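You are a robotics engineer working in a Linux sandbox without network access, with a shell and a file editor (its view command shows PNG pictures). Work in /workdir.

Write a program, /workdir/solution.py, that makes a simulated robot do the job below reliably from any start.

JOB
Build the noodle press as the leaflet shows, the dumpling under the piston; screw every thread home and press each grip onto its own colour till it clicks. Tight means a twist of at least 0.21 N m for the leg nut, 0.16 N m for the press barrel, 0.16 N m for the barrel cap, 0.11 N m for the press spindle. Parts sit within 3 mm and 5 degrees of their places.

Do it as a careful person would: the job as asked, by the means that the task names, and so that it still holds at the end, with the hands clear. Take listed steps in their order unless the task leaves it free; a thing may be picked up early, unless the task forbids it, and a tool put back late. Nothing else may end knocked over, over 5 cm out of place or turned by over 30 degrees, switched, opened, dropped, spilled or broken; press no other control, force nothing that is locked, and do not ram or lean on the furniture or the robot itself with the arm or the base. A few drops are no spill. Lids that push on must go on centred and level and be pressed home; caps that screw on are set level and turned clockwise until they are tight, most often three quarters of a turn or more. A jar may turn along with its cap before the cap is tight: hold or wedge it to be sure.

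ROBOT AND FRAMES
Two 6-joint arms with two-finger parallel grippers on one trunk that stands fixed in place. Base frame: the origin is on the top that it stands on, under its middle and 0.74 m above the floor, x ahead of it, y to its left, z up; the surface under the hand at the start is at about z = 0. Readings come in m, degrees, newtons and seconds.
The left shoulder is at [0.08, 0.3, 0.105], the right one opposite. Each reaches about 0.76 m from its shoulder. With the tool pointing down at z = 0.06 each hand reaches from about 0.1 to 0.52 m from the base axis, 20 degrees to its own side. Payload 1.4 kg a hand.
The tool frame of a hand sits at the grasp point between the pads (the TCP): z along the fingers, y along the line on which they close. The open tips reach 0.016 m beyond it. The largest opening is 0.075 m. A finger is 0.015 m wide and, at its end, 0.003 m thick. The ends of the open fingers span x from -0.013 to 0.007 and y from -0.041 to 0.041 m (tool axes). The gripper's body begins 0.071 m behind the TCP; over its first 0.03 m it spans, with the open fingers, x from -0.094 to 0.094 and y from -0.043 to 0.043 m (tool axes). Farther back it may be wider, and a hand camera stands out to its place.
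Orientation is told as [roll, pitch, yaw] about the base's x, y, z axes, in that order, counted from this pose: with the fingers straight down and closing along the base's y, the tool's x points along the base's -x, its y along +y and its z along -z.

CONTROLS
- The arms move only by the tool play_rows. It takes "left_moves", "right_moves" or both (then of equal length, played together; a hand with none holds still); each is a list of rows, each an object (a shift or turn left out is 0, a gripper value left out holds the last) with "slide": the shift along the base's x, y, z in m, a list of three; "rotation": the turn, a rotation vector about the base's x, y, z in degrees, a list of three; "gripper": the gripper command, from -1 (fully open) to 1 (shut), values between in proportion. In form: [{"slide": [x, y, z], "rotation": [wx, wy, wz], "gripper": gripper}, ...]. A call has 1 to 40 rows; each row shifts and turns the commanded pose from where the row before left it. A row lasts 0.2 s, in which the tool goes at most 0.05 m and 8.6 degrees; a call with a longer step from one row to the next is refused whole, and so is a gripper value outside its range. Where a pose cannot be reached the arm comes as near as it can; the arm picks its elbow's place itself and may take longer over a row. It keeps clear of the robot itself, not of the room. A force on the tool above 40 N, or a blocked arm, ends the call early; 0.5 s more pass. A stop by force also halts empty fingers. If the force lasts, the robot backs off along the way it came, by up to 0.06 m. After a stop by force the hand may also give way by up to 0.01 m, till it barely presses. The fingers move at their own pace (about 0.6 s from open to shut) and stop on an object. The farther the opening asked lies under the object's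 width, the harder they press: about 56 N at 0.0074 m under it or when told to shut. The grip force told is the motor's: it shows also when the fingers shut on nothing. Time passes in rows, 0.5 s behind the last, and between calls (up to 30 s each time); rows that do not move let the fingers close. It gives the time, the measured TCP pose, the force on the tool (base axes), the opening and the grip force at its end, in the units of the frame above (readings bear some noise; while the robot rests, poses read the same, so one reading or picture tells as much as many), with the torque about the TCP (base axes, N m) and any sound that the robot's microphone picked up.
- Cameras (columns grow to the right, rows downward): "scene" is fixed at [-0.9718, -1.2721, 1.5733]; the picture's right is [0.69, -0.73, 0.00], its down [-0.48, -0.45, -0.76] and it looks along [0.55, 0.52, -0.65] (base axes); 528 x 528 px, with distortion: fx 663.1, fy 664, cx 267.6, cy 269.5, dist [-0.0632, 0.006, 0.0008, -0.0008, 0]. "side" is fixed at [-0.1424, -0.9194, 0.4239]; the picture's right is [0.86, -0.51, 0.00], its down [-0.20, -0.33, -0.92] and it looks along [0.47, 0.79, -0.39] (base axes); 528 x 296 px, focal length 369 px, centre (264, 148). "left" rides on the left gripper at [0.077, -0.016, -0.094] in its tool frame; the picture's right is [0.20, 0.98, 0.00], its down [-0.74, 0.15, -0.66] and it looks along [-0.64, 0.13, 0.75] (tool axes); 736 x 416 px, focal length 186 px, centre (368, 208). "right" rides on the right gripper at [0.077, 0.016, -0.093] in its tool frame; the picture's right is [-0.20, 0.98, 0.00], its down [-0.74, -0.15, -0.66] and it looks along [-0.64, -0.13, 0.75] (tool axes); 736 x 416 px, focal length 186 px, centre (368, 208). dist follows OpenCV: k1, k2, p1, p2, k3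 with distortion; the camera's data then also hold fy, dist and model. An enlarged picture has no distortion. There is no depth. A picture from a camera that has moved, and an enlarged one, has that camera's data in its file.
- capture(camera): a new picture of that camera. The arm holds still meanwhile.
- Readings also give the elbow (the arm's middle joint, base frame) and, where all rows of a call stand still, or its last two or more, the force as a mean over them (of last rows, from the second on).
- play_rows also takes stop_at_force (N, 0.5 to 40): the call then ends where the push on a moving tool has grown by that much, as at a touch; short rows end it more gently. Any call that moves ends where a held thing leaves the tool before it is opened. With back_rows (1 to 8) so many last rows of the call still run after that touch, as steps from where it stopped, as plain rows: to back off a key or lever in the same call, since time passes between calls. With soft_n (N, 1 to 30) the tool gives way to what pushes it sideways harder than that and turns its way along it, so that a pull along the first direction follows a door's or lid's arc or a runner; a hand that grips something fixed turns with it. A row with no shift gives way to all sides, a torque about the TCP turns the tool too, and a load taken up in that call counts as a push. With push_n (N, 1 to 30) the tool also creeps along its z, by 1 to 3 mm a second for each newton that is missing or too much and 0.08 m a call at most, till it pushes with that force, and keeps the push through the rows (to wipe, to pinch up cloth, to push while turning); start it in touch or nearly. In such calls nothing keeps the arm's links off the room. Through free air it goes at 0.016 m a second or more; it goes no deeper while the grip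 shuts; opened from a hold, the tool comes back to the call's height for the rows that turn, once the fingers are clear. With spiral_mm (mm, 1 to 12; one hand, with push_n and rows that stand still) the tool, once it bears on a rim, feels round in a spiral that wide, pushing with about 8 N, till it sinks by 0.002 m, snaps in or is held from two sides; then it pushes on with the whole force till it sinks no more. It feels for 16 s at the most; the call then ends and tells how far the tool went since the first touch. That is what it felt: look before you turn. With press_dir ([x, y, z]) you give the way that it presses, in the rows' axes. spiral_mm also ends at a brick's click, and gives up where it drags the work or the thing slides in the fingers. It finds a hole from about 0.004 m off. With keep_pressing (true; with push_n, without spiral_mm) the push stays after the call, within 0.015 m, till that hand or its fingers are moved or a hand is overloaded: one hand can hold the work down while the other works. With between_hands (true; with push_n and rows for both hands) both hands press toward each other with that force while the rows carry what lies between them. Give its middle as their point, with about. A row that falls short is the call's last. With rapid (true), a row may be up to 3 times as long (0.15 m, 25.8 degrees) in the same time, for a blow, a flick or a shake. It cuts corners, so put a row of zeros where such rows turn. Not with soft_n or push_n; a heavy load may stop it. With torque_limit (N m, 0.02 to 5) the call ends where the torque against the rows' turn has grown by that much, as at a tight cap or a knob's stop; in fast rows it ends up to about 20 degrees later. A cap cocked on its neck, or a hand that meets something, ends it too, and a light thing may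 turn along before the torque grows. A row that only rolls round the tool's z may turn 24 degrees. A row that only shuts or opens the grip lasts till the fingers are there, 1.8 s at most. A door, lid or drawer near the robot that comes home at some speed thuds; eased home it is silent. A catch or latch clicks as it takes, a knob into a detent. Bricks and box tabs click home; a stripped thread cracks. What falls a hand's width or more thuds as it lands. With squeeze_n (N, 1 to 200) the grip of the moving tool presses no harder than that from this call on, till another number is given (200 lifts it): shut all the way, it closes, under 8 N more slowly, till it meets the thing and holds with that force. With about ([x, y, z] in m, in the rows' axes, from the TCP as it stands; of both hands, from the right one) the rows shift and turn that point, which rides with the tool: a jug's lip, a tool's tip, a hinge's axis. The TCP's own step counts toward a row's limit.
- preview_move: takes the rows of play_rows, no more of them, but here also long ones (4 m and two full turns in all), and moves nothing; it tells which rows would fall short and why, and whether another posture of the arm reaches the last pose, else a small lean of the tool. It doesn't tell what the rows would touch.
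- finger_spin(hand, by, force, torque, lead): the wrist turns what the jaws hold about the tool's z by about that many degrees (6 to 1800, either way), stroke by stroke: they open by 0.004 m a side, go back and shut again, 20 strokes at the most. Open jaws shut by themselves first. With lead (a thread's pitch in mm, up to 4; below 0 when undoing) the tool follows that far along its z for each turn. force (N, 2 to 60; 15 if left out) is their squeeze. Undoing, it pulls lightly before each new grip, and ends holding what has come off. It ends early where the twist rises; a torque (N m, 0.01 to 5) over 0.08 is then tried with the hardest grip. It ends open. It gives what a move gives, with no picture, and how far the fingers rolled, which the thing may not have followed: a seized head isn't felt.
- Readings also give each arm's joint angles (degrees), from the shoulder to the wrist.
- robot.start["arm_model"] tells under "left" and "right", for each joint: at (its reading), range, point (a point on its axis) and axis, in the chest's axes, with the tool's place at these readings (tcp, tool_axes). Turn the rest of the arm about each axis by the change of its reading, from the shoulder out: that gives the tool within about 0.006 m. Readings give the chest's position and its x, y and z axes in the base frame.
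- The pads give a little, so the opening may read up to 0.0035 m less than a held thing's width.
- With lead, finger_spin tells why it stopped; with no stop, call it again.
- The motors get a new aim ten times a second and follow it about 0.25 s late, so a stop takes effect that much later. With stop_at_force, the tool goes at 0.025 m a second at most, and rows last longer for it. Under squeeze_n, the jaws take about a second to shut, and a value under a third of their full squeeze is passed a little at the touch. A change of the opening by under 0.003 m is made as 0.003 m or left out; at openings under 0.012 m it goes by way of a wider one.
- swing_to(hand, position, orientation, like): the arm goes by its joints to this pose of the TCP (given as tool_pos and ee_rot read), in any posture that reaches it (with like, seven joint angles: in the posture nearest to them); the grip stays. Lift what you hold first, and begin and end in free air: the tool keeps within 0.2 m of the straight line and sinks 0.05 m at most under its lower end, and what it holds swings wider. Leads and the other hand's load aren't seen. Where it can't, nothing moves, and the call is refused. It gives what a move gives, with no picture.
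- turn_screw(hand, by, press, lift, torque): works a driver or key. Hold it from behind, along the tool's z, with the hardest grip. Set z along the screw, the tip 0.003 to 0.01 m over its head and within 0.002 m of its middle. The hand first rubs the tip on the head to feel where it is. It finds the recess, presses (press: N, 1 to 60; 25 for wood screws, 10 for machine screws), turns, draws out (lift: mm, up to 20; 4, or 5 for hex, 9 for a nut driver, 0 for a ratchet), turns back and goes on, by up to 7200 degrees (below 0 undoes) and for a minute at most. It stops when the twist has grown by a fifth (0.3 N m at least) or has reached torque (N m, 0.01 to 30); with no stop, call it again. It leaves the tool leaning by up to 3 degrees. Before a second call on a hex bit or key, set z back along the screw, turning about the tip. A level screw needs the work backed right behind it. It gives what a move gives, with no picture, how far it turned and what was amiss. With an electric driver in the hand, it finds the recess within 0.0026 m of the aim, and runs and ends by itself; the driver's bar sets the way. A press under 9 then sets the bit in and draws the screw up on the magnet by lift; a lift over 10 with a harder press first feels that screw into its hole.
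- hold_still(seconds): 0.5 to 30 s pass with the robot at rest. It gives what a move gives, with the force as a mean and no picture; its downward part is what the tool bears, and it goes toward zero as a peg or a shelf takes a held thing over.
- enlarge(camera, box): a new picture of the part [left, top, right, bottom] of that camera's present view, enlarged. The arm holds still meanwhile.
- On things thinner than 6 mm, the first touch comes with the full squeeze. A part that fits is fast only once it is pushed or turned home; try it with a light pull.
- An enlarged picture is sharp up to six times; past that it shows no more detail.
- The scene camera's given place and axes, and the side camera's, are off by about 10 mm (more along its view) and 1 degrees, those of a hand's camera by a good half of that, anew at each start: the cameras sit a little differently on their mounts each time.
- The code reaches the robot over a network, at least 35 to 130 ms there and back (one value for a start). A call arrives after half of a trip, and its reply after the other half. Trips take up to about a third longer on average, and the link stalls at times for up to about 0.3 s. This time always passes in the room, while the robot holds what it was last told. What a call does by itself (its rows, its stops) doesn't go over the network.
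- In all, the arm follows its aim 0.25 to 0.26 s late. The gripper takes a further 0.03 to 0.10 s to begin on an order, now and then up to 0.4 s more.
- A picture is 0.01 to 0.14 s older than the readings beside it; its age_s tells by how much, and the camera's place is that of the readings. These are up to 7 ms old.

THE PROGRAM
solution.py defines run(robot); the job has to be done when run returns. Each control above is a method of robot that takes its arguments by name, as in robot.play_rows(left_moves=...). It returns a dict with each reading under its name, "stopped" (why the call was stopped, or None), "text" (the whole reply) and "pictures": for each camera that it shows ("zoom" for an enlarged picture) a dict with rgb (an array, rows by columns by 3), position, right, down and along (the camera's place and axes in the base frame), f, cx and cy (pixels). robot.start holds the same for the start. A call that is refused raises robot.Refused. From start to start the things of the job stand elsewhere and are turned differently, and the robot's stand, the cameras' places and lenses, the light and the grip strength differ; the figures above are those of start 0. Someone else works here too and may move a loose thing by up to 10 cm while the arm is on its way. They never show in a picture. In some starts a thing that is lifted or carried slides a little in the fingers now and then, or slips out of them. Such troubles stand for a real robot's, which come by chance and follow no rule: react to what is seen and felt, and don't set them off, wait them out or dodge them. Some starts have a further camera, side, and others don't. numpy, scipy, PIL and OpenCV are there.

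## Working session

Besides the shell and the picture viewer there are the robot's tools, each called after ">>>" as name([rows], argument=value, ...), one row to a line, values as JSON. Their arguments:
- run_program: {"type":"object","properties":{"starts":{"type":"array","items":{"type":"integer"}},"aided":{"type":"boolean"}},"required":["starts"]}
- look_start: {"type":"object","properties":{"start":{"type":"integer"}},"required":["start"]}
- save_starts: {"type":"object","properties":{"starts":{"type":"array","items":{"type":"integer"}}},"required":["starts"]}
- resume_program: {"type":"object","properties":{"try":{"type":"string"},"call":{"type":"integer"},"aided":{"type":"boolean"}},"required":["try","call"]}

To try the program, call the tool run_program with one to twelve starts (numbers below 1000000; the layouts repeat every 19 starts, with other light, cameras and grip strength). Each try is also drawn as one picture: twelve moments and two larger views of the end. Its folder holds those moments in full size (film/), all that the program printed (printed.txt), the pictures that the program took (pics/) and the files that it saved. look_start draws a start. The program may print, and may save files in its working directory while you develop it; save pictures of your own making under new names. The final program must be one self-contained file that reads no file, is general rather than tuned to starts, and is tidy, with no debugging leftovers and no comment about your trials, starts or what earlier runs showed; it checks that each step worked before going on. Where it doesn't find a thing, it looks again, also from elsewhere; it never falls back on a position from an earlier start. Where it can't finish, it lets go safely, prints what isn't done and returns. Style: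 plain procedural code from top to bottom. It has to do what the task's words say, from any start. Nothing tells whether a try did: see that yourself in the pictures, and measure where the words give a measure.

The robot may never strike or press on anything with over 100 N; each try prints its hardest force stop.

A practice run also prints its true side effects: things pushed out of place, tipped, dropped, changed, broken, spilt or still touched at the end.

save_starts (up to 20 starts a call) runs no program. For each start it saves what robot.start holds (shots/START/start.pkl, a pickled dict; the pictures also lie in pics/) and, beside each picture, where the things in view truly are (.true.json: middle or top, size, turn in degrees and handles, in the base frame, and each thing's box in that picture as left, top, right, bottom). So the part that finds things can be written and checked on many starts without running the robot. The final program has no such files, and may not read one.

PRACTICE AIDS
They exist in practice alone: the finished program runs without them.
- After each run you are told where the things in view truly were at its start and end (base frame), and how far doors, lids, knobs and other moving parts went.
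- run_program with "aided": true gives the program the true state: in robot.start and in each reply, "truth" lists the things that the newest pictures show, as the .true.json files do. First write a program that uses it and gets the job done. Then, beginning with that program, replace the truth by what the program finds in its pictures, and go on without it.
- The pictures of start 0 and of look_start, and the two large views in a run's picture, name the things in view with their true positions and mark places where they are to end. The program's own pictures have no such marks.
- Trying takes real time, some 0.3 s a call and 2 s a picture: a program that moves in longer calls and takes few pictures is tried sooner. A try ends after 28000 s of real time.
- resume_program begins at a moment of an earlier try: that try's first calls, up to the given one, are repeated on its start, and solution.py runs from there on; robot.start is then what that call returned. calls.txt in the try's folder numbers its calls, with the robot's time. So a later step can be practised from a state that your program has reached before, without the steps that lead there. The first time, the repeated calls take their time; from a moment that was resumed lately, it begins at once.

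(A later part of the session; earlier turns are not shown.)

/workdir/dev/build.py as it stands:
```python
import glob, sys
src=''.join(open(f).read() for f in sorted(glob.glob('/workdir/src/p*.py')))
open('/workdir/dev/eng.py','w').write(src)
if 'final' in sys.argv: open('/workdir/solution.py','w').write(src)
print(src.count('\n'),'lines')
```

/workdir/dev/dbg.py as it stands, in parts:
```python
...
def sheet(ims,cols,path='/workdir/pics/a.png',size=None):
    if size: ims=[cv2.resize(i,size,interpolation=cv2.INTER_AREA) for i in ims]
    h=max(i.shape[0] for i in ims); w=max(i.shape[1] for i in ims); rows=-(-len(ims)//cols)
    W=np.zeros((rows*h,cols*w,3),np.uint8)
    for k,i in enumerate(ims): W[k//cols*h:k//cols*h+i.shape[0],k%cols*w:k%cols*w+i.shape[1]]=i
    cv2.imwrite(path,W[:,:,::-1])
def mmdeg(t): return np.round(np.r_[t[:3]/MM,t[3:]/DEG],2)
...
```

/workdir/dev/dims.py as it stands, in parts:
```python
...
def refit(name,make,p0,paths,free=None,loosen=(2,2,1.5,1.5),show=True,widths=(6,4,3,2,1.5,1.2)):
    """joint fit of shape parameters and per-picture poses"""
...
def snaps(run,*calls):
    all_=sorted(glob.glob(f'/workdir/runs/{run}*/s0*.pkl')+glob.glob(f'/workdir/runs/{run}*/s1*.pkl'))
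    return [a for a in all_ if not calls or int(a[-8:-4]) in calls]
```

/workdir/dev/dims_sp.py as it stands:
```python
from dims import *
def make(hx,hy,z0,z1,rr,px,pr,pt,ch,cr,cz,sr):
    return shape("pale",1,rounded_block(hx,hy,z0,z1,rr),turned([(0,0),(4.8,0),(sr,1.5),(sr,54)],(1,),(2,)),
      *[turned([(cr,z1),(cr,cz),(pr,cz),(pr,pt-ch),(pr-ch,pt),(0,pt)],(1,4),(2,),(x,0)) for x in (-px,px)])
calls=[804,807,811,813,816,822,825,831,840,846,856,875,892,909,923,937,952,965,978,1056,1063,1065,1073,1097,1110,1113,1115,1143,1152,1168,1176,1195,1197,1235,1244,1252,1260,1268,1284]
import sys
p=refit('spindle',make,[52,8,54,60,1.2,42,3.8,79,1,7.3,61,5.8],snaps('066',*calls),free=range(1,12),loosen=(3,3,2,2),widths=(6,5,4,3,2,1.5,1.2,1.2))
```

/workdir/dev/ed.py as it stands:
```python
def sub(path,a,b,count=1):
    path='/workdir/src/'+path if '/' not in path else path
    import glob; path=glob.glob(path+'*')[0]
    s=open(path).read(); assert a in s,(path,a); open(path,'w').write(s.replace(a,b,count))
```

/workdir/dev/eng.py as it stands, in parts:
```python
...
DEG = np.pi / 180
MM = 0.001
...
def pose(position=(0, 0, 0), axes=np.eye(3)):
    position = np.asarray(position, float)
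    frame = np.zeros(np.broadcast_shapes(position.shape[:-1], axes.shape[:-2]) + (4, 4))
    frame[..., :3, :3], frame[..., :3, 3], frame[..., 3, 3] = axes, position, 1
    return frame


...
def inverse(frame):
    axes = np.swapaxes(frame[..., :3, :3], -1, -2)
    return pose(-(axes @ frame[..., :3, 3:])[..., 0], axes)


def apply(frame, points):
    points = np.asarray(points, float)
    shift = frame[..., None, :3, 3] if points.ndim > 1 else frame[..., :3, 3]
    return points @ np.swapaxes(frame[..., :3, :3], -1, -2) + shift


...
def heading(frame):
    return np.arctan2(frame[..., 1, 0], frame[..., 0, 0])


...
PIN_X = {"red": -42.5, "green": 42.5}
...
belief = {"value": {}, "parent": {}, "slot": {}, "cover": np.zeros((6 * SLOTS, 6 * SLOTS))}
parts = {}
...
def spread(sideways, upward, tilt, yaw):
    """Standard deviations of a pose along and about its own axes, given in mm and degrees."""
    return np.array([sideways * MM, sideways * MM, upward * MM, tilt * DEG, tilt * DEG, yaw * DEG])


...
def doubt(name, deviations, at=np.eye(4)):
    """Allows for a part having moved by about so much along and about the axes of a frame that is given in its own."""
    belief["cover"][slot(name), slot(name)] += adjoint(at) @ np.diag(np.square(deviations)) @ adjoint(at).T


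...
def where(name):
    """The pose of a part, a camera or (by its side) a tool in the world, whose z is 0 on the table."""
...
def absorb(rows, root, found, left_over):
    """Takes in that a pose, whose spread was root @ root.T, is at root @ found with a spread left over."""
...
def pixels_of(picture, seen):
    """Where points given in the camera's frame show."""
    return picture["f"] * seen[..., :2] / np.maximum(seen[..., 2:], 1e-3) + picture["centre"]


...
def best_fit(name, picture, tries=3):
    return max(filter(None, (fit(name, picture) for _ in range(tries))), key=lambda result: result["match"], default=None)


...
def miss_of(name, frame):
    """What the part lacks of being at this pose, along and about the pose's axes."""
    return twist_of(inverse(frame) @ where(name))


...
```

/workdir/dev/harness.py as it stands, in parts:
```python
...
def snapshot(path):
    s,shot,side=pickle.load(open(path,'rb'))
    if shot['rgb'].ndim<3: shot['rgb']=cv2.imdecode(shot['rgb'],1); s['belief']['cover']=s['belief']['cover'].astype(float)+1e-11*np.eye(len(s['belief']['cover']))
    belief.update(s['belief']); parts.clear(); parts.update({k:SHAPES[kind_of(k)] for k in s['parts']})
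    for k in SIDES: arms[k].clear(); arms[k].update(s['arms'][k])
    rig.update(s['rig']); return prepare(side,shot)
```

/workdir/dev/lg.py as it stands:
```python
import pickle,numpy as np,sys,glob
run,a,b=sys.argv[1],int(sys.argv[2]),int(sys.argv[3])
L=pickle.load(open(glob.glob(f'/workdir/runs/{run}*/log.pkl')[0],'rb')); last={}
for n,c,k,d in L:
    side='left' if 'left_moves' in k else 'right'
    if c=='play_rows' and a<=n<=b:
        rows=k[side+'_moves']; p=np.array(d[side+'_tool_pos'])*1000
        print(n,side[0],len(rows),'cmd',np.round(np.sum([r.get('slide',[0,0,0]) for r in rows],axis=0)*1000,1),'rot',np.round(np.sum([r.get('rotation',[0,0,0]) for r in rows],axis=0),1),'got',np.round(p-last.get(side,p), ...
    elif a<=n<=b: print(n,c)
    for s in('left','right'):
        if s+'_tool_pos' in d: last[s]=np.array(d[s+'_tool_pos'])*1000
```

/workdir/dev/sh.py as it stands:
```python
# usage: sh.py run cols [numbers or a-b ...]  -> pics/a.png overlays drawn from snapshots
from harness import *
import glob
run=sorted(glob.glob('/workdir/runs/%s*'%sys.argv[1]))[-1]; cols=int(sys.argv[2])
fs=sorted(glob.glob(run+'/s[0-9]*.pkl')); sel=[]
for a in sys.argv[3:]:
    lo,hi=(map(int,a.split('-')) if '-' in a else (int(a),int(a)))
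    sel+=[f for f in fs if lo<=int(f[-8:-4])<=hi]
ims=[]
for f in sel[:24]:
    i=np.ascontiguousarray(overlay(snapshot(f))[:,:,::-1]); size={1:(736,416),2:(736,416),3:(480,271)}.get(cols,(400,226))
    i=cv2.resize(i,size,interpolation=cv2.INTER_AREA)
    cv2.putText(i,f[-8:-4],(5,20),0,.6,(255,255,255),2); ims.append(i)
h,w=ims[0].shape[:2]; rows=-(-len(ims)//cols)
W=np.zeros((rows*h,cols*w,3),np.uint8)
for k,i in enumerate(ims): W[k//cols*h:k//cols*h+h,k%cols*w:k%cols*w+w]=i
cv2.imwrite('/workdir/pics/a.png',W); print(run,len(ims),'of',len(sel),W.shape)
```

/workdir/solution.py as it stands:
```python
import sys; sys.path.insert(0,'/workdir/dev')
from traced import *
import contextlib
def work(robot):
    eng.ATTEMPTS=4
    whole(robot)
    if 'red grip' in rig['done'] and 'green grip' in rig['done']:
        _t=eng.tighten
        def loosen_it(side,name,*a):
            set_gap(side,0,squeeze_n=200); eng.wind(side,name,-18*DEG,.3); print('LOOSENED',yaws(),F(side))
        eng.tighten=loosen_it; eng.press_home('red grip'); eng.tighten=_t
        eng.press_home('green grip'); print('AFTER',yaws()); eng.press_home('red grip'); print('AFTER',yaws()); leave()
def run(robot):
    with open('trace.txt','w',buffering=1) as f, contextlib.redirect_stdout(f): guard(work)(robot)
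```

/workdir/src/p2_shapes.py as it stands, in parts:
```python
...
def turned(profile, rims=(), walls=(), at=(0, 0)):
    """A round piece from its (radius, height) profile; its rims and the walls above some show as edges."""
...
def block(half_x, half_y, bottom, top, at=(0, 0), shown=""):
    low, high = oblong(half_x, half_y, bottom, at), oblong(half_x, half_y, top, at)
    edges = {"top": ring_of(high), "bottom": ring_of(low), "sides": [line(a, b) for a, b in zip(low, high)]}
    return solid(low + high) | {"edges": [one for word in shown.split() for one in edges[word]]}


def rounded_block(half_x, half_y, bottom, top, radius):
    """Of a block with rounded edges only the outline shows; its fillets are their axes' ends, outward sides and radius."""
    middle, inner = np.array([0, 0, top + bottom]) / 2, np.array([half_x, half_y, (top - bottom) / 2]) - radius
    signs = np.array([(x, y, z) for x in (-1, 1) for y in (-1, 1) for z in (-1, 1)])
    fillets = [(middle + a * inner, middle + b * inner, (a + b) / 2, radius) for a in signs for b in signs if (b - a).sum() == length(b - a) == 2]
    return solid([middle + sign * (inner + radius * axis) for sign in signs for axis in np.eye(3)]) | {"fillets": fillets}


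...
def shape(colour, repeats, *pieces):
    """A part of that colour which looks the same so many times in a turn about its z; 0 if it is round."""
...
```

View /workdir/pics/a.png

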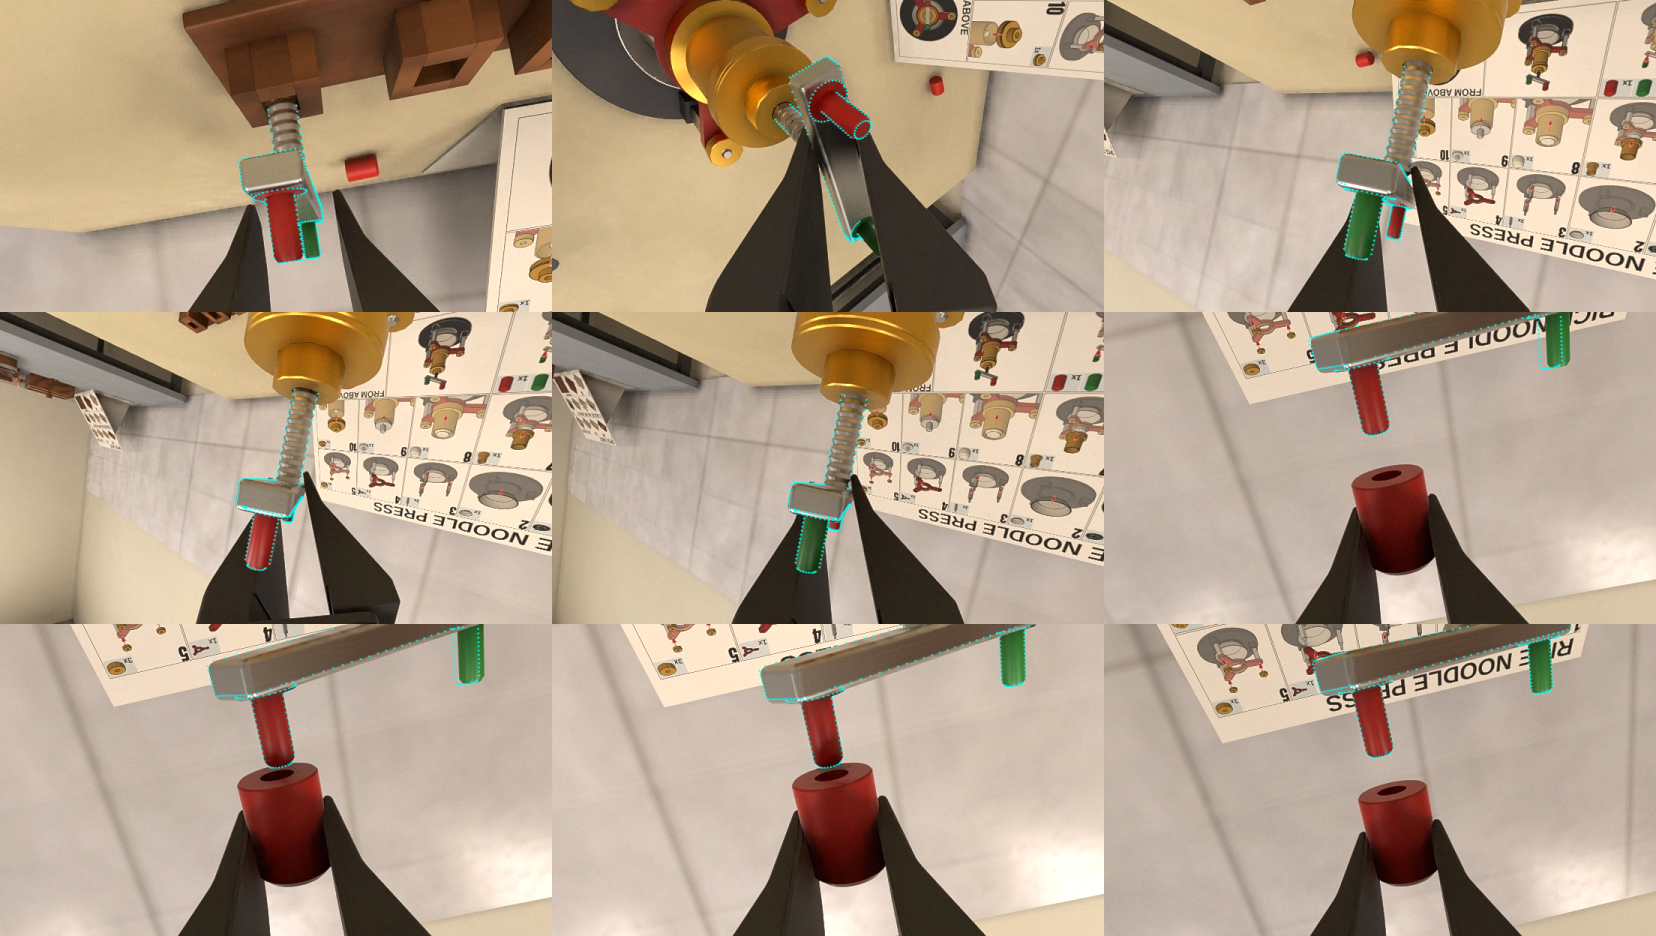

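```bash
cd /workdir/dev && cat > dims_sp2.py <<'E'
from dims import *
import dims
exec(open('dims_sp.py').read().split('calls=')[0])
ims=[]
for n in (1152,1188,1303,807,1322,1244):
    pic=snapshot(snaps('066',n)[0]); 
    C=inverse(where(pic['side']+' camera'))@where('spindle')
    x=-47 if n in (1152,1188,807) else 47
    u=pixels_of(pic,apply(C,np.array([x,0,61])*MM)).astype(int)
    x0=int(np.clip(u[0]-120,0,736-240)); y0=int(np.clip(u[1]-80,0,416-160))
    ims.append(cv2.resize(cv2.convertScaleAbs(pic['rgb'][y0:y0+160,x0:x0+240],alpha=1.35),None,fx=3,fy=3,interpolation=cv2.INTER_CUBIC))
sheet(ims,2)
E
python dims_sp2.py
```

```text
(no output)
```

View /workdir/pics/a.png

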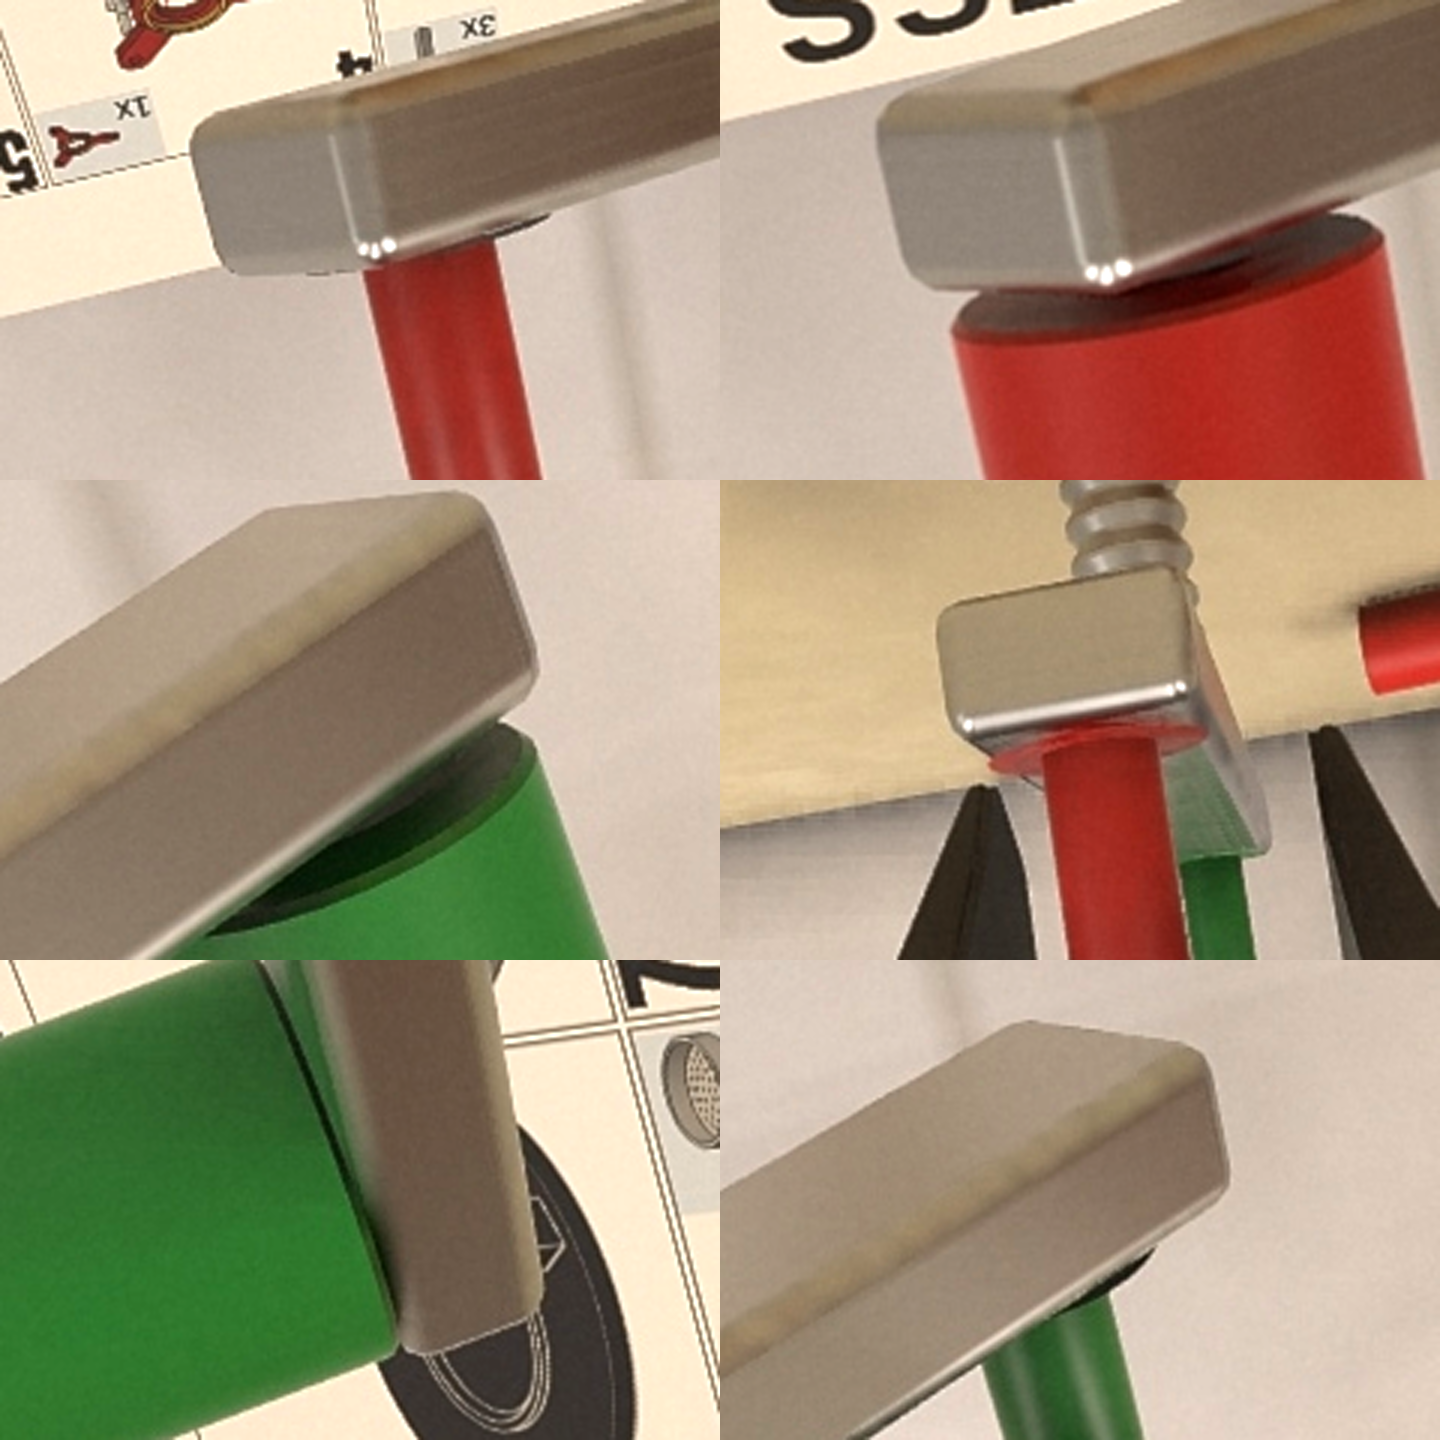

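```bash
cd /workdir/dev && cat > dims_sp2.py <<'E'
from dims import *
import dims
exec(open('dims_sp.py').read().split('calls=')[0])
def ne(picture, pixels, normals, width):
    # like nearest_edges, with little preference for strong edges and highlights clipped
    pic=dict(picture); pic['image']=np.minimum(picture['image'],np.percentile(picture['image'],97))
    offsets = np.arange(-int(2.5 * width) - 3, int(2.5 * width) + 4); profiles=0
    for aside in (-1.2, 0, 1.2):
        spots = (pixels + aside * normals[:, ::-1] * [1, -1])[:, None] + offsets[:, None] * normals[:, None]
        profiles = profiles + cv2.remap(pic["image"], spots.astype(np.float32), None, cv2.INTER_LINEAR,borderMode=cv2.BORDER_REPLICATE) / 3
    slopes = np.sqrt((((profiles[:, 2:] - profiles[:, :-2]) / 2) ** 2).mean(axis=2))
    before, peak, after = slopes[:, :-2], slopes[:, 1:-1], slopes[:, 2:]
    real = (peak >= before) & (peak > after) & (peak > 1.2 * picture["faint"])
    scores = real * np.minimum(peak, 0.04) ** 0.5 * np.exp(-0.5 * (offsets[2:-2] / width) ** 2)
    best = np.arange(len(pixels)), scores.argmax(axis=1)
    shift = 0.5 * (before - after)[best] / np.minimum((before - 2 * peak + after)[best], -1e-9)
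    return offsets[2:-2][best[1]] + np.clip(shift, -0.5, 0.5), (peak * real)[best]
dims.nearest_edges=ne
for p0 in ([52,7.5,53,61,1.5,42,3.9,79,.9,8,61.2,5.8],[52,8,52.5,61.6,1.5,42,3.9,79,.9,8,61.8,5.8]):
  p=refit('spindle',make,p0,snaps('066',1152,1188,1235,1244,1303,1322,1312,807,909,1056,1065,1097,1143,1176,1268,1195,1197,831,840,892),free=range(1,12),loosen=(3,3,2,2),widths=(5,4,3,3,2,2,1.5,1.2,1.2))
E
python dims_sp2.py
```

```text
spindle [52.    7.62 53.16 60.75  0.56 42.47  3.89 79.93  0.86  7.75 61.35  5.79] good [0.84 0.81 0.8  0.71 0.71 0.79 0.63 0.87 0.73 0.85 0.89 0.8  0.79 0.82 0.79 0.85 0.83 0.88 0.56 0.75]
spindle [52.    7.82 52.85 61.76  1.87 42.08  3.87 79.67  0.91  7.38 62.05  5.72] good [0.92 0.94 0.87 0.77 0.82 0.76 0.53 0.94 0.92 0.97 0.94 0.85 0.81 0.82 0.85 0.88 0.8  0.85 0.85 0.94]
```

```bash
cd /workdir/dev && sed -i '/^for p0 in/,$d' dims_sp2.py && cp dims_sp2.py dims_lib.py && cat >> dims_sp2.py <<'E'
p=refit('spindle',make,[52,8,52,61,2,42,3.85,79,.9,7.4,61.3,5.75],snaps('066',1152,1188,1235,1244,1303,1322,1312,807,909,1056,1065,1097,1143,1176,1268,1195,1197,831,840,892,813,816,822,825,804,846,867),free=[1,2,3,4,5,6,8,9,10,11],loosen=(3,3,2,2),widths=(5,4,3,3,2,2,1.5,1.2,1.2),show=False)
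def grip(r,h,c,ct,hole,c0):
    return shape('red',0,turned([(hole,20),(hole,0),(r-c0,0),(r,c0),(r,h-c),(r-ct,h),(0,h)],(1,3,4,5),(3,)))
for nm,calls in (('red grip',(1056,1065,1073,1097,1143,1152,1168,1188,1195,1197,1207,1331,1333,*range(1000,1050),*range(1120,1140))),('green grip',(1235,1244,1252,1260,1268,1284,1303,1312,1314,1322,*range(1208,1234)))):
    p=refit(nm,grip,[10.5,28,2,2,4.3,.5],snaps('066',*calls),free=[0,2,3,4,5],loosen=(3,3,2,2),widths=(4,3,2,2,1.5,1.2,1.2))
E
python dims_sp2.py
```

```text
spindle [52.    7.92 52.16 60.73  2.   42.03  3.86 79.    0.83  7.38 61.25  5.78] good [0.93 0.88 0.77 0.76 0.77 0.87 0.94 0.76 0.95 0.95 0.6  0.64 0.69 0.68 0.75 0.61 0.73 0.77 0.8  0.79 0.81 0.71 0.85 0.83 0.73 0.79 0.57]
red grip [10.35 28.    2.    2.01  4.24  0.47] good [0.85 0.74 0.85 0.87 0.85 0.84 0.88 0.84 0.9  0.91 0.91 0.91 0.93 0.95 0.93 0.85 0.81 0.96 0.95 0.95 0.94 0.93 0.95 0.92 0.95 0.97 0.9  0.84 0.88]
green grip [10.42 28.    1.83  1.68  4.37  0.5 ] good [0.95 0.97 0.93 0.93 1.   0.99 0.99 0.95 0.95 0.99 0.96 0.9  0.96 0.89 0.84 0.82 0.89]
```

```bash
cd /workdir && PYTHONPATH=dev python - <<'E'
from ed import sub
sub('p2','''        "pale", 1, block(52.3, 7.8, 53.5, 60.5, shown="top bottom"), turned([(0, 0), (4.8, 0), (5.9, 1.5), (5.9, 54)], (1,), (2,)),
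        *[turned([(7.3, 60.5), (7.3, 62), (3.8, 62), (3.8, 79.3), (0, 79.3)], (1, 3), (2,), (x, 0)) for x in PIN_X.values()]),''',
'''        "pale", 1, rounded_block(52, 7.9, 52.1, 60.9, 2), turned([(0, 0), (4.8, 0), (5.8, 1.5), (5.8, 52)], (1,), (2,)),
        *[turned([(7.4, 61.3), (3.87, 61.3), (3.87, 78.1), (3, 79), (0, 79)], (0, 3), (1,), (x, 0)) for x in PIN_X.values()]),''')
sub('p2','''PIN_X = {"red": -42.5, "green": 42.5}''','''PIN_X = {"red": -42, "green": 42}''')
sub('p2','''turned([(4.3, 20), (4.3, 0), (10.3, 0), (10.3, 26), (8.2, 28), (0, 28)], (1, 2, 3, 4), (2,)))''','''turned([(4.3, 20), (4.3, 0), (10, 0), (10.4, 0.5), (10.4, 26), (8.5, 28), (0, 28)], (1, 3, 4, 5), (3,)))''')
sub('pa','''("red grip", "spindle", 62), ("green grip", "spindle", 62))''','''("red grip", "spindle", 61.3), ("green grip", "spindle", 61.3))''')
E
python dev/build.py && cat > dev/chk_grip.py <<'E'
from dims import *
import sys
run=sys.argv[1]; a,b=int(sys.argv[2]),int(sys.argv[3])
for path in snaps(run):
    n=int(path[-8:-4])
    if not a<=n<=b: continue
    pic=snapshot(path)
    g=[k for k in ('green grip','red grip') if k in parts and belief['parent'][k] is not None][:1]
    if not g or 'spindle' not in parts or belief['parent']['spindle']!='cap': continue
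    g=g[0]; seat=pose([PIN_X[g.split()[0]]*MM,0,61.3*MM]); old=mmdeg(miss_of(g,where('spindle')@seat))[:5]
    out=[]
    for k in ('spindle',g):
        for sd in (spread(2.5,2.5,2,3),spread(1.5,1.5,1,1.5)):
            doubt(k,sd,pose(parts[k]['middle']))
            r=best_fit(k,pic,5)
            if r: absorb(*r['update'])
        out.append('%.2f'%r['match'] if r else '-')
    if '-' in out: continue
    pin=where('spindle')@seat; cam=where(pic['side']+' camera')
    print(n,g,out,'old',old.round(1),'new',mmdeg(miss_of(g,pin))[:5].round(1),'pin',(apply(pin,[0,0,.0177])/MM).round(1),'yaw %.1f'%(heading(pin)/DEG),'inhand',(belief['value'][g][:3,3]/MM).round(1))
E
cd dev && python chk_grip.py 066 1050 1335
```

```text
2479 lines
1056 red grip ['0.84', '0.86'] old [-1.8  1.6 30.5 -0.3 -0.4] new [-2.1  3.3 29.3 -0.8 -0.2] pin [ 315.7 -272.6  248.5] yaw 54.0 inhand [16.   0.1 13.8]
1063 red grip ['0.90', '0.77'] old [-0.4 -2.8 18.9 -1.4 -0.1] new [-0.8 -1.8 17.9 -2.6 -0.1] pin [ 315.  -272.4  248.5] yaw 54.1 inhand [16.1  0.1 13.7]
1065 red grip ['0.91', '0.82'] old [-1.4 -1.9 21.7 -0.2 -0.1] new [-1.8 -0.2 20.1 -1.1 -0.1] pin [ 315.6 -272.8  249. ] yaw 54.0 inhand [16.   0.2 13.8]
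1071 red grip ['0.93', '0.84'] old [ 1.4  0.3 19.5 -0.9 -0.2] new [ 0.1  3.  17.8 -2.2  0.2] pin [ 315.9 -273.5  248.4] yaw 53.9 inhand [16.1  0.1 13.8]
1073 red grip ['0.92', '0.83'] old [ 0.3  1.4 18.   0.1 -0. ] new [-0.5  3.4 17.8 -0.8  0.1] pin [ 315.5 -272.7  249.1] yaw 54.1 inhand [16.   0.2 13.8]
1079 red grip ['0.91', '0.81'] old [ 0.1  4.8 17.8 -1.3 -0.2] new [-0.2  6.2 17.8 -2.3  0.1] pin [ 315.7 -273.2  248.9] yaw 54.0 inhand [16.   0.1 13.8]
1081 red grip ['0.94', '0.79'] old [-1.3  6.3 18.8  0.6 -0.2] new [-1.7  7.7 17.8  0.1  0. ] pin [ 315.5 -273.2  249.5] yaw 54.0 inhand [16.1  0.1 13.8]
1087 red grip ['0.94', '0.83'] old [ 0.7 -1.3 16.4 -0.8  0.2] new [ 0.4 -0.1 16.2 -1.6  0.3] pin [ 315.2 -273.2  248.7] yaw 54.0 inhand [16.1  0.2 13.7]
1089 red grip ['0.90', '0.78'] old [ 2.2 -3.5 17.4  1.9  0. ] new [ 0.3 -0.3 15.7  0.8  0.2] pin [ 313.4 -273.   251.5] yaw 54.0 inhand [16.1  0.1 13.7]
1095 red grip ['0.94', '0.82'] old [ 0.9 -1.8 19.6 -1.3 -0.4] new [-1.9  2.8 17.8 -2.9 -0.1] pin [ 314.7 -273.1  249.6] yaw 54.0 inhand [16.1  0.2 13.7]
1097 red grip ['0.94', '0.86'] old [-1.8  1.6 20.5 -0.4 -0.1] new [-3.9  5.3 18.8 -1.3  0.1] pin [ 315.4 -273.7  250.5] yaw 54.1 inhand [16.1  0.2 13.7]
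1106 red grip ['0.92', '0.18'] old [-0.6  0.   3.1  0.2 -0. ] new [-4.7 -4.3 -0.6 -1.8  0.1] pin [ 314.5 -273.2  250.2] yaw 54.1 inhand [-46.7  -4.3  60.7]
1110 red grip ['1.00', '0.30'] old [-0.6  0.   3.1  0.1 -0. ] new [-8.1  6.3 -7.1 -1.5  4. ] pin [ 315.  -273.4  249.4] yaw 54.2 inhand [-50.1   6.3  54.2]
1113 red grip ['0.88', '0.20'] old [-0.6  0.   3.1  0.1 -0. ] new [  7.7   0.7 -11.2 -24.3   3. ] pin [ 315.8 -273.7  247.7] yaw 54.4 inhand [-34.3   0.7  50.1]
1115 red grip ['1.00', '0.20'] old [-0.5  0.   0.7  0.   0. ] new [ 3.  15.5 -3.  -2.2 -3.4] pin [ 314.  -272.3  250.7] yaw 53.6 inhand [-39.   15.5  58.3]
1143 red grip ['0.88', '0.88'] old [-0.1  1.3 29.4  0.4 -0.2] new [ 1.   0.1 28.5  0.9 -0.4] pin [ 315.6 -273.8  249. ] yaw 54.1 inhand [17.1  0.2 18.3]
1150 red grip ['0.94', '0.79'] old [-0.3 -0.4 16.5 -0.6 -0.9] new [ 0.7 -1.4 16.8 -0.7 -1.2] pin [ 315.4 -273.6  248.1] yaw 54.1 inhand [17.1  0.3 18.1]
1152 red grip ['0.93', '0.84'] old [ 0.1 -1.2 22.7  0.  -0.5] new [ 1.2 -1.9 22.1  0.2 -0.5] pin [ 315.6 -274.   248.9] yaw 54.3 inhand [17.1  0.2 18.2]
1158 red grip ['0.92', '0.83'] old [-0.1 -4.5 18.6 -1.4 -0.7] new [ 1.2 -5.5 18.  -1.2 -0.6] pin [ 315.2 -273.8  248.8] yaw 54.2 inhand [17.1  0.3 18.1]
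1160 red grip ['0.95', '0.82'] old [-0.  -3.5 20.2 -0.1  0. ] new [ 0.7 -3.9 19.  -0.2 -0.1] pin [ 315.9 -273.8  249.4] yaw 54.3 inhand [17.1  0.3 18.1]
1166 red grip ['0.92', '0.78'] old [-0.7  1.  17.  -0.8 -0.2] new [ 0.6  0.1 16.2 -0.7 -0.3] pin [ 315.3 -273.8  249. ] yaw 54.1 inhand [17.1  0.3 18.2]
1168 red grip ['0.93', '0.85'] old [ 0.8 -1.8 21.8  0.4  0.4] new [-0.6  0.7 20.4  0.1  0.1] pin [ 315.6 -273.3  249.5] yaw 54.3 inhand [17.1  0.3 18.1]
1174 red grip ['0.94', '0.81'] old [ 1.2 -2.2 16.8 -0.1 -0.1] new [ 0.2 -0.2 15.5 -0.4 -0.4] pin [ 314.3 -273.5  249.2] yaw 53.9 inhand [17.1  0.3 18.2]
1176 red grip ['0.91', '0.83'] old [ 1.2 -0.9 23.4  0.6  0.3] new [-0.7  2.3 21.9  0.  -0.1] pin [ 315.6 -273.3  249.4] yaw 54.3 inhand [17.1  0.3 18.1]
1188 red grip ['0.86', '0.93'] old [-0.5 -0.1  1.6  0.1  0.2] new [ 0.4 -0.8  1.2 -0.6  0.2] pin [ 314.  -272.8  249.2] yaw 54.0 inhand [-41.6  -0.9  62.5]
1195 red grip ['0.84', '0.99'] old [-0.2 -0.3  1.9  0.2  0.3] new [ 0.1 -0.5  1.  -0.2  0. ] pin [ 314.5 -273.6  248.5] yaw 54.2 inhand [-41.9  -0.5  62.4]
1197 red grip ['0.83', '0.98'] old [ 0.  -0.4  2.   0.2  0.2] new [-0.1 -0.4  1.  -0.3  0. ] pin [ 314.9 -273.5  248.6] yaw 54.1 inhand [-42.1  -0.4  62.3]
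1207 red grip ['0.83', '0.91'] old [ 0.3 -0.4  0.2  1.   0.4] new [0.1 0.2 0.  1.  0.1] pin [ 311.7 -270.6  240.7] yaw 56.0 inhand [-41.9   0.2  61.3]
1235 green grip ['0.89', '0.88'] old [ 0.5  7.8 19.2 -3.5  2.8] new [-0.6  8.7 17.6 -2.   3. ] pin [ 365.  -204.6  247.7] yaw 54.3 inhand [12.2  0.1  7.5]
1242 green grip ['0.92', '0.81'] old [ 0.5 -0.6 16.8 -1.  -1. ] new [-0.2 -0.1 15.6  0.2 -0.9] pin [ 364.5 -204.   247.3] yaw 54.2 inhand [12.1  0.1  7.5]
1244 green grip ['0.91', '0.89'] old [ 0.  -0.4 23.4 -0.6 -0.8] new [-0.6 -0.  21.9  0.9 -0.9] pin [ 364.6 -204.2  247.9] yaw 54.5 inhand [12.1  0.1  7.5]
1250 green grip ['0.93', '0.87'] old [ 0.6 -2.3 19.2 -1.  -0.6] new [-0.1 -2.  18.1  0.1 -0.5] pin [ 364.9 -203.8  247.3] yaw 54.4 inhand [12.   0.1  7.7]
1252 green grip ['0.91', '0.89'] old [ 1.2 -2.9 21.5 -0.4  0.1] new [ 0.4 -2.4 20.3  0.7 -0.5] pin [ 364.5 -204.4  248.4] yaw 54.6 inhand [12.   0.1  7.8]
1258 green grip ['0.90', '0.84'] old [-2.1 -0.2 19.  -1.2 -1. ] new [-3.   0.  17.9  0.2 -1.5] pin [ 364.2 -203.8  247.9] yaw 54.7 inhand [12.1  0.1  7.6]
1260 green grip ['0.90', '0.83'] old [-1.2  0.9 19.8 -0.4 -0.4] new [-2.   1.4 18.6  0.8 -0.8] pin [ 364.6 -205.1  248.7] yaw 54.5 inhand [12.1  0.2  7.5]
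1266 green grip ['0.94', '0.92'] old [ 1.1  3.3 19.2 -1.  -0.9] new [-0.1  4.1 17.8  0.5 -1.2] pin [ 365.2 -205.4  248.3] yaw 54.3 inhand [12.3  0.2  7.2]
1268 green grip ['0.90', '0.84'] old [ 1.8  4.  20.7 -0.1 -0.4] new [ 0.4  4.3 19.2  1.  -0.5] pin [ 365.  -204.5  248.7] yaw 54.5 inhand [12.1  0.2  7.6]
1274 green grip ['0.90', '0.90'] old [-2.5 -0.6 18.9 -1.4 -0.7] new [-3.4 -0.3 17.7 -0.2 -1.2] pin [ 364.6 -204.4  247.8] yaw 54.6 inhand [12.2  0.2  7.3]
1276 green grip ['0.90', '0.87'] old [-3.  -0.3 19.4 -0.4 -0.1] new [-4.   0.3 17.8  0.8 -0.2] pin [ 364.9 -204.6  248.5] yaw 54.7 inhand [12.2  0.2  7.4]
1282 green grip ['0.92', '0.87'] old [-1.2 -0.1 18.8 -2.5 -1.4] new [-1.6 -0.2 17.8 -0.5 -1.6] pin [ 365.5 -203.4  246.2] yaw 54.6 inhand [12.   0.2  7.6]
1284 green grip ['0.90', '0.87'] old [ 0.1  0.3 18.1 -1.3 -0.3] new [-0.6  0.7 16.9  0.5 -0.4] pin [ 364.8 -204.3  248. ] yaw 54.5 inhand [12.1  0.2  7.5]
1290 green grip ['0.94', '0.81'] old [ 0.7  0.1 15.6 -0.5 -0.2] new [ 0.   0.3 14.6  1.7 -0.7] pin [ 364.9 -204.8  248.3] yaw 54.6 inhand [12.   0.2  7.7]
1292 green grip ['0.90', '0.91'] old [ 1.4  0.4 23.3  0.   0.1] new [ 0.1  1.1 21.9  2.1 -0. ] pin [ 365.3 -204.5  248.3] yaw 54.7 inhand [12.1  0.2  7.5]
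1303 green grip ['0.91', '0.90'] old [ 0.6  0.1  2.  -0.3  0.5] new [-0.2  0.1  1.   0.2 -0.1] pin [ 364.7 -203.6  249. ] yaw 55.3 inhand [41.8  0.1 62.3]
1312 green grip ['0.77', '0.92'] old [ 0.6  0.   2.1 -0.3  0.4] new [ 0.4 -0.3  1.4 -0.7 -0.6] pin [ 364.8 -204.1  249. ] yaw 55.4 inhand [42.4 -0.3 62.7]
1314 green grip ['0.82', '0.91'] old [ 0.3  0.   1.  -0.5  0.2] new [ 0.5 -0.1  1.1  0.1 -0.3] pin [ 364.4 -205.   247.8] yaw 54.5 inhand [42.5 -0.1 62.4]
1322 green grip ['0.85', '0.95'] old [-0.8  0.2  1.  -0.9  0. ] new [-0.2 -0.  -0.2 -0.2 -0.1] pin [ 363.7 -205.3  248.8] yaw 54.2 inhand [41.9 -0.  61.1]
1331 green grip ['0.87', '0.95'] old [ 0.5 -0.2  1.  -0.9  0.1] new [ 0.5 -0.3 -0.1  0.4 -0.5] pin [ 363.9 -204.8  248.5] yaw 53.6 inhand [42.5 -0.3 61.2]
1333 green grip ['0.89', '0.95'] old [ 0.7 -0.3  1.  -0.9  0.2] new [ 0.5 -0.3 -0.1  0.1 -0.4] pin [ 364.7 -205.   248.3] yaw 53.7 inhand [42.5 -0.3 61.2]
```

```bash
cd /workdir && python dev/lg.py 066 1194 1208 | cut -c1-220; python dev/lg.py 066 1333 1358 | cut -c1-220; python dev/sh.py 066 2 1197 1207 1343 1349 1351 1360
```

```text
1194 r 10 cmd [ 17.1 -21.  -37.9] rot [63.6  8.3 -5.6] got [ 17.6 -20.5 -39.3] F [1.6, 1.7, 2.1] gap 0.0604  {} 
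1195 enlarge
1196 r 5 cmd [23.9 -0.2 -1.1] rot [-2.   1.1  0.6] got [23.   3.3 -2. ] F [-2.0, 0.1, -1.3] gap 0.0604  {} 
1197 enlarge
1198 r 5 cmd [31.2  3.6 -0.8] rot [0.6 0.2 0.1] got [30.9  3.1 -0.6] F [-0.6, -0.2, 1.6] gap 0.0604  {} 
1199 r 2 cmd [-3.6  2.6 -4.4] rot [0.6 0.8 1. ] got [-2.2  0.  -0.5] F [0.3, 0.9, -1.0] gap 0.0604  {} 
1200 r 2 cmd [-0.3  0.7  3.4] rot [-0.1 -0.4  0.2] got [-0.8  0.4  3.3] F [1.2, 1.0, -2.0] gap 0.0604  {} 
1201 r 2 cmd [ 1.1 -1.7 -0.2] rot [-0.3 -0.5 -0.7] got [ 0.1  0.3 -2. ] F [0.4, -1.4, 2.0] gap 0.0604  {} 
1202 r 1 cmd [0 0 0] rot [0 0 0] got [ 0.7 -1.  -1.6] F [-5.1, 0.9, -0.3] gap 0.0364  {'squeeze_n': 200} 
1203 r 4 cmd [-1.4 -0.1 -5.2] rot [-0.2  1.2 -3.4] got [-2.4  1.5  0.8] F [5.4, -0.6, -0.2] gap 0.0364  {} 
1204 r 1 cmd [0 0 0] rot [0 0 0] got [ 0.4 -1.3 -1.3] F [-0.4, -0.1, -0.5] gap 0.0604  {} 
1205 r 4 cmd [-42.8  -0.    4.9] rot [-0.4 -0.8  0.6] got [-40.3  -2.8   4.5] F [2.0, -1.2, -1.0] gap 0.0604  {} 
1206 r 8 cmd [-47.2   7.4   9.2] rot [ 3.9  3.3 14.3] got [-47.1   7.4   7.4] F [0.0, 1.6, -2.1] gap 0.0604  {} 
1207 enlarge
1208 r 1 cmd [0 0 0] rot [0 0 0] got [-0.9  1.1 -0.9] F [0.6, -0.5, 1.8] gap 0.0344  {'squeeze_n': 200} 
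1333 enlarge
1334 r 5 cmd [30.5  3.9  1.5] rot [-1.  -0.6 -0. ] got [30.7  3.6 -0.5] F [-2.3, -0.6, -1.5] gap 0.0604  {} 
1335 r 2 cmd [-3.6  1.3 -0.9] rot [0.3 0.4 0.6] got [-2.1  0.3  4.3] F [0.6, -0.7, 0.5] gap 0.0604  {} 
1336 r 2 cmd [ 0.6 -0.6 -1.4] rot [ 0.   0.4 -0. ] got [ 1.2 -2.  -2.8] F [-0.3, 0.9, 1.3] gap 0.0604  {} 
1337 r 2 cmd [-0.9 -0.4  1.9] rot [ 0.1 -0.3 -0.1] got [-1.8  1.   4.5] F [0.0, -0.8, -0.1] gap 0.0604  {} 
1338 r 1 cmd [0 0 0] rot [0 0 0] got [ 0.1 -0.5 -3. ] F [0.6, -0.1, 1.3] gap 0.0364  {'squeeze_n': 200} 
1339 r 10 cmd [ 11.3 -10.    5.8] rot [ 0.3 -2.5 18.2] got [ 9.9 -8.6  4.4] F [1.7, 7.9, -1.6] gap 0.0364  {} 
1340 r 1 cmd [0 0 0] rot [0 0 0] got [ 0.   1.2 -0.1] F [0.0, -0.2, 0.1] gap 0.0604  {} 
1341 r 4 cmd [-37.7 -17.5   2.6] rot [ 0.7 -0.6  0.1] got [-35.4 -20.6   5.8] F [1.8, -0.7, 1.6] gap 0.0604  {} 
1342 r 6 cmd [-33.9 -26.6  10.6] rot [-0.7  2.1  2.7] got [-33.9 -27.3   7.6] F [-0.7, 1.1, -0.6] gap 0.0604  {} 
1343 enlarge
1344 r 1 cmd [0 0 0] rot [0 0 0] got [-0.8  1.4 -0.4] F [-0.2, 1.8, -0.8] gap 0.0604  {'squeeze_n': 200} 
1345 preview_move
1346 r 18 cmd [54.9 58.9 45.8] rot [-102.9  -63.2   32.9] got [53.5 59.1 44.7] F [-1.1, 0.5, -2.5] gap 0.0604  {} 
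1347 r 9 cmd [-32.3  53.9   5.9] rot [-32.9 -34.3  -2.3] got [-32.4  54.2   7.3] F [0.6, 0.1, 2.4] gap 0.0604  {} 
1348 r 5 cmd [ 20.9   1.5 -88.8] rot [-17.8   0.7  -8.7] got [ 20.8   1.4 -87.6] F [0.2, -1.1, 2.1] gap 0.0604  {} 
1349 enlarge
1350 r 6 cmd [28.4  3.6  7.9] rot [2.9 2.5 0.9] got [29.5  0.9  6. ] F [-1.7, -0.2, -1.7] gap 0.0604  {} 
1351 enlarge
1352 r 5 cmd [26.5  9.   8.6] rot [ 1.5 -1.4  0.4] got [24.2  8.3 -2.2] F [-13.9, -0.4, -4.0] gap 0.06  {} 
1353 r 2 cmd [1.2 1.2 5.5] rot [-1.2 -1.1  0.3] got [1.7 1.6 1. ] F [-11.7, -1.3, -7.8] gap 0.06  {} 
1354 r 2 cmd [-0.4 -1.9  2.9] rot [ 0.1 -0.5 -0.7] got [-0.6 -0.3  0.3] F [-8.6, -1.4, -7.5] gap 0.06  {} 
1355 r 2 cmd [0.3 3.3 0.5] rot [-0.2 -0.1  0.9] got [0.5 0.7 0.3] F [-12.1, -3.2, -7.5] gap 0.06  {} 
1356 r 1 cmd [0 0 0] rot [0 0 0] got [1.  0.2 1.3] F [-9.8, -0.7, 0.3] gap 0.0084  {'squeeze_n': 200} 
1357 r 5 cmd [  2.3  -3.  -13.6] rot [-0.4  3.1 -4. ] got [ 2.1  2.1 -0.6] F [-10.2, -2.9, -0.3] gap 0.008  {} 
1358 r 1 cmd [0 0 0] rot [0 0 0] got [-1.   0.9 -3.9] F [-11.8, -1.6, 0.7] gap 0.06  {} 
/workdir/runs/066_start3 6 of 6 (1248, 1472, 3)
```

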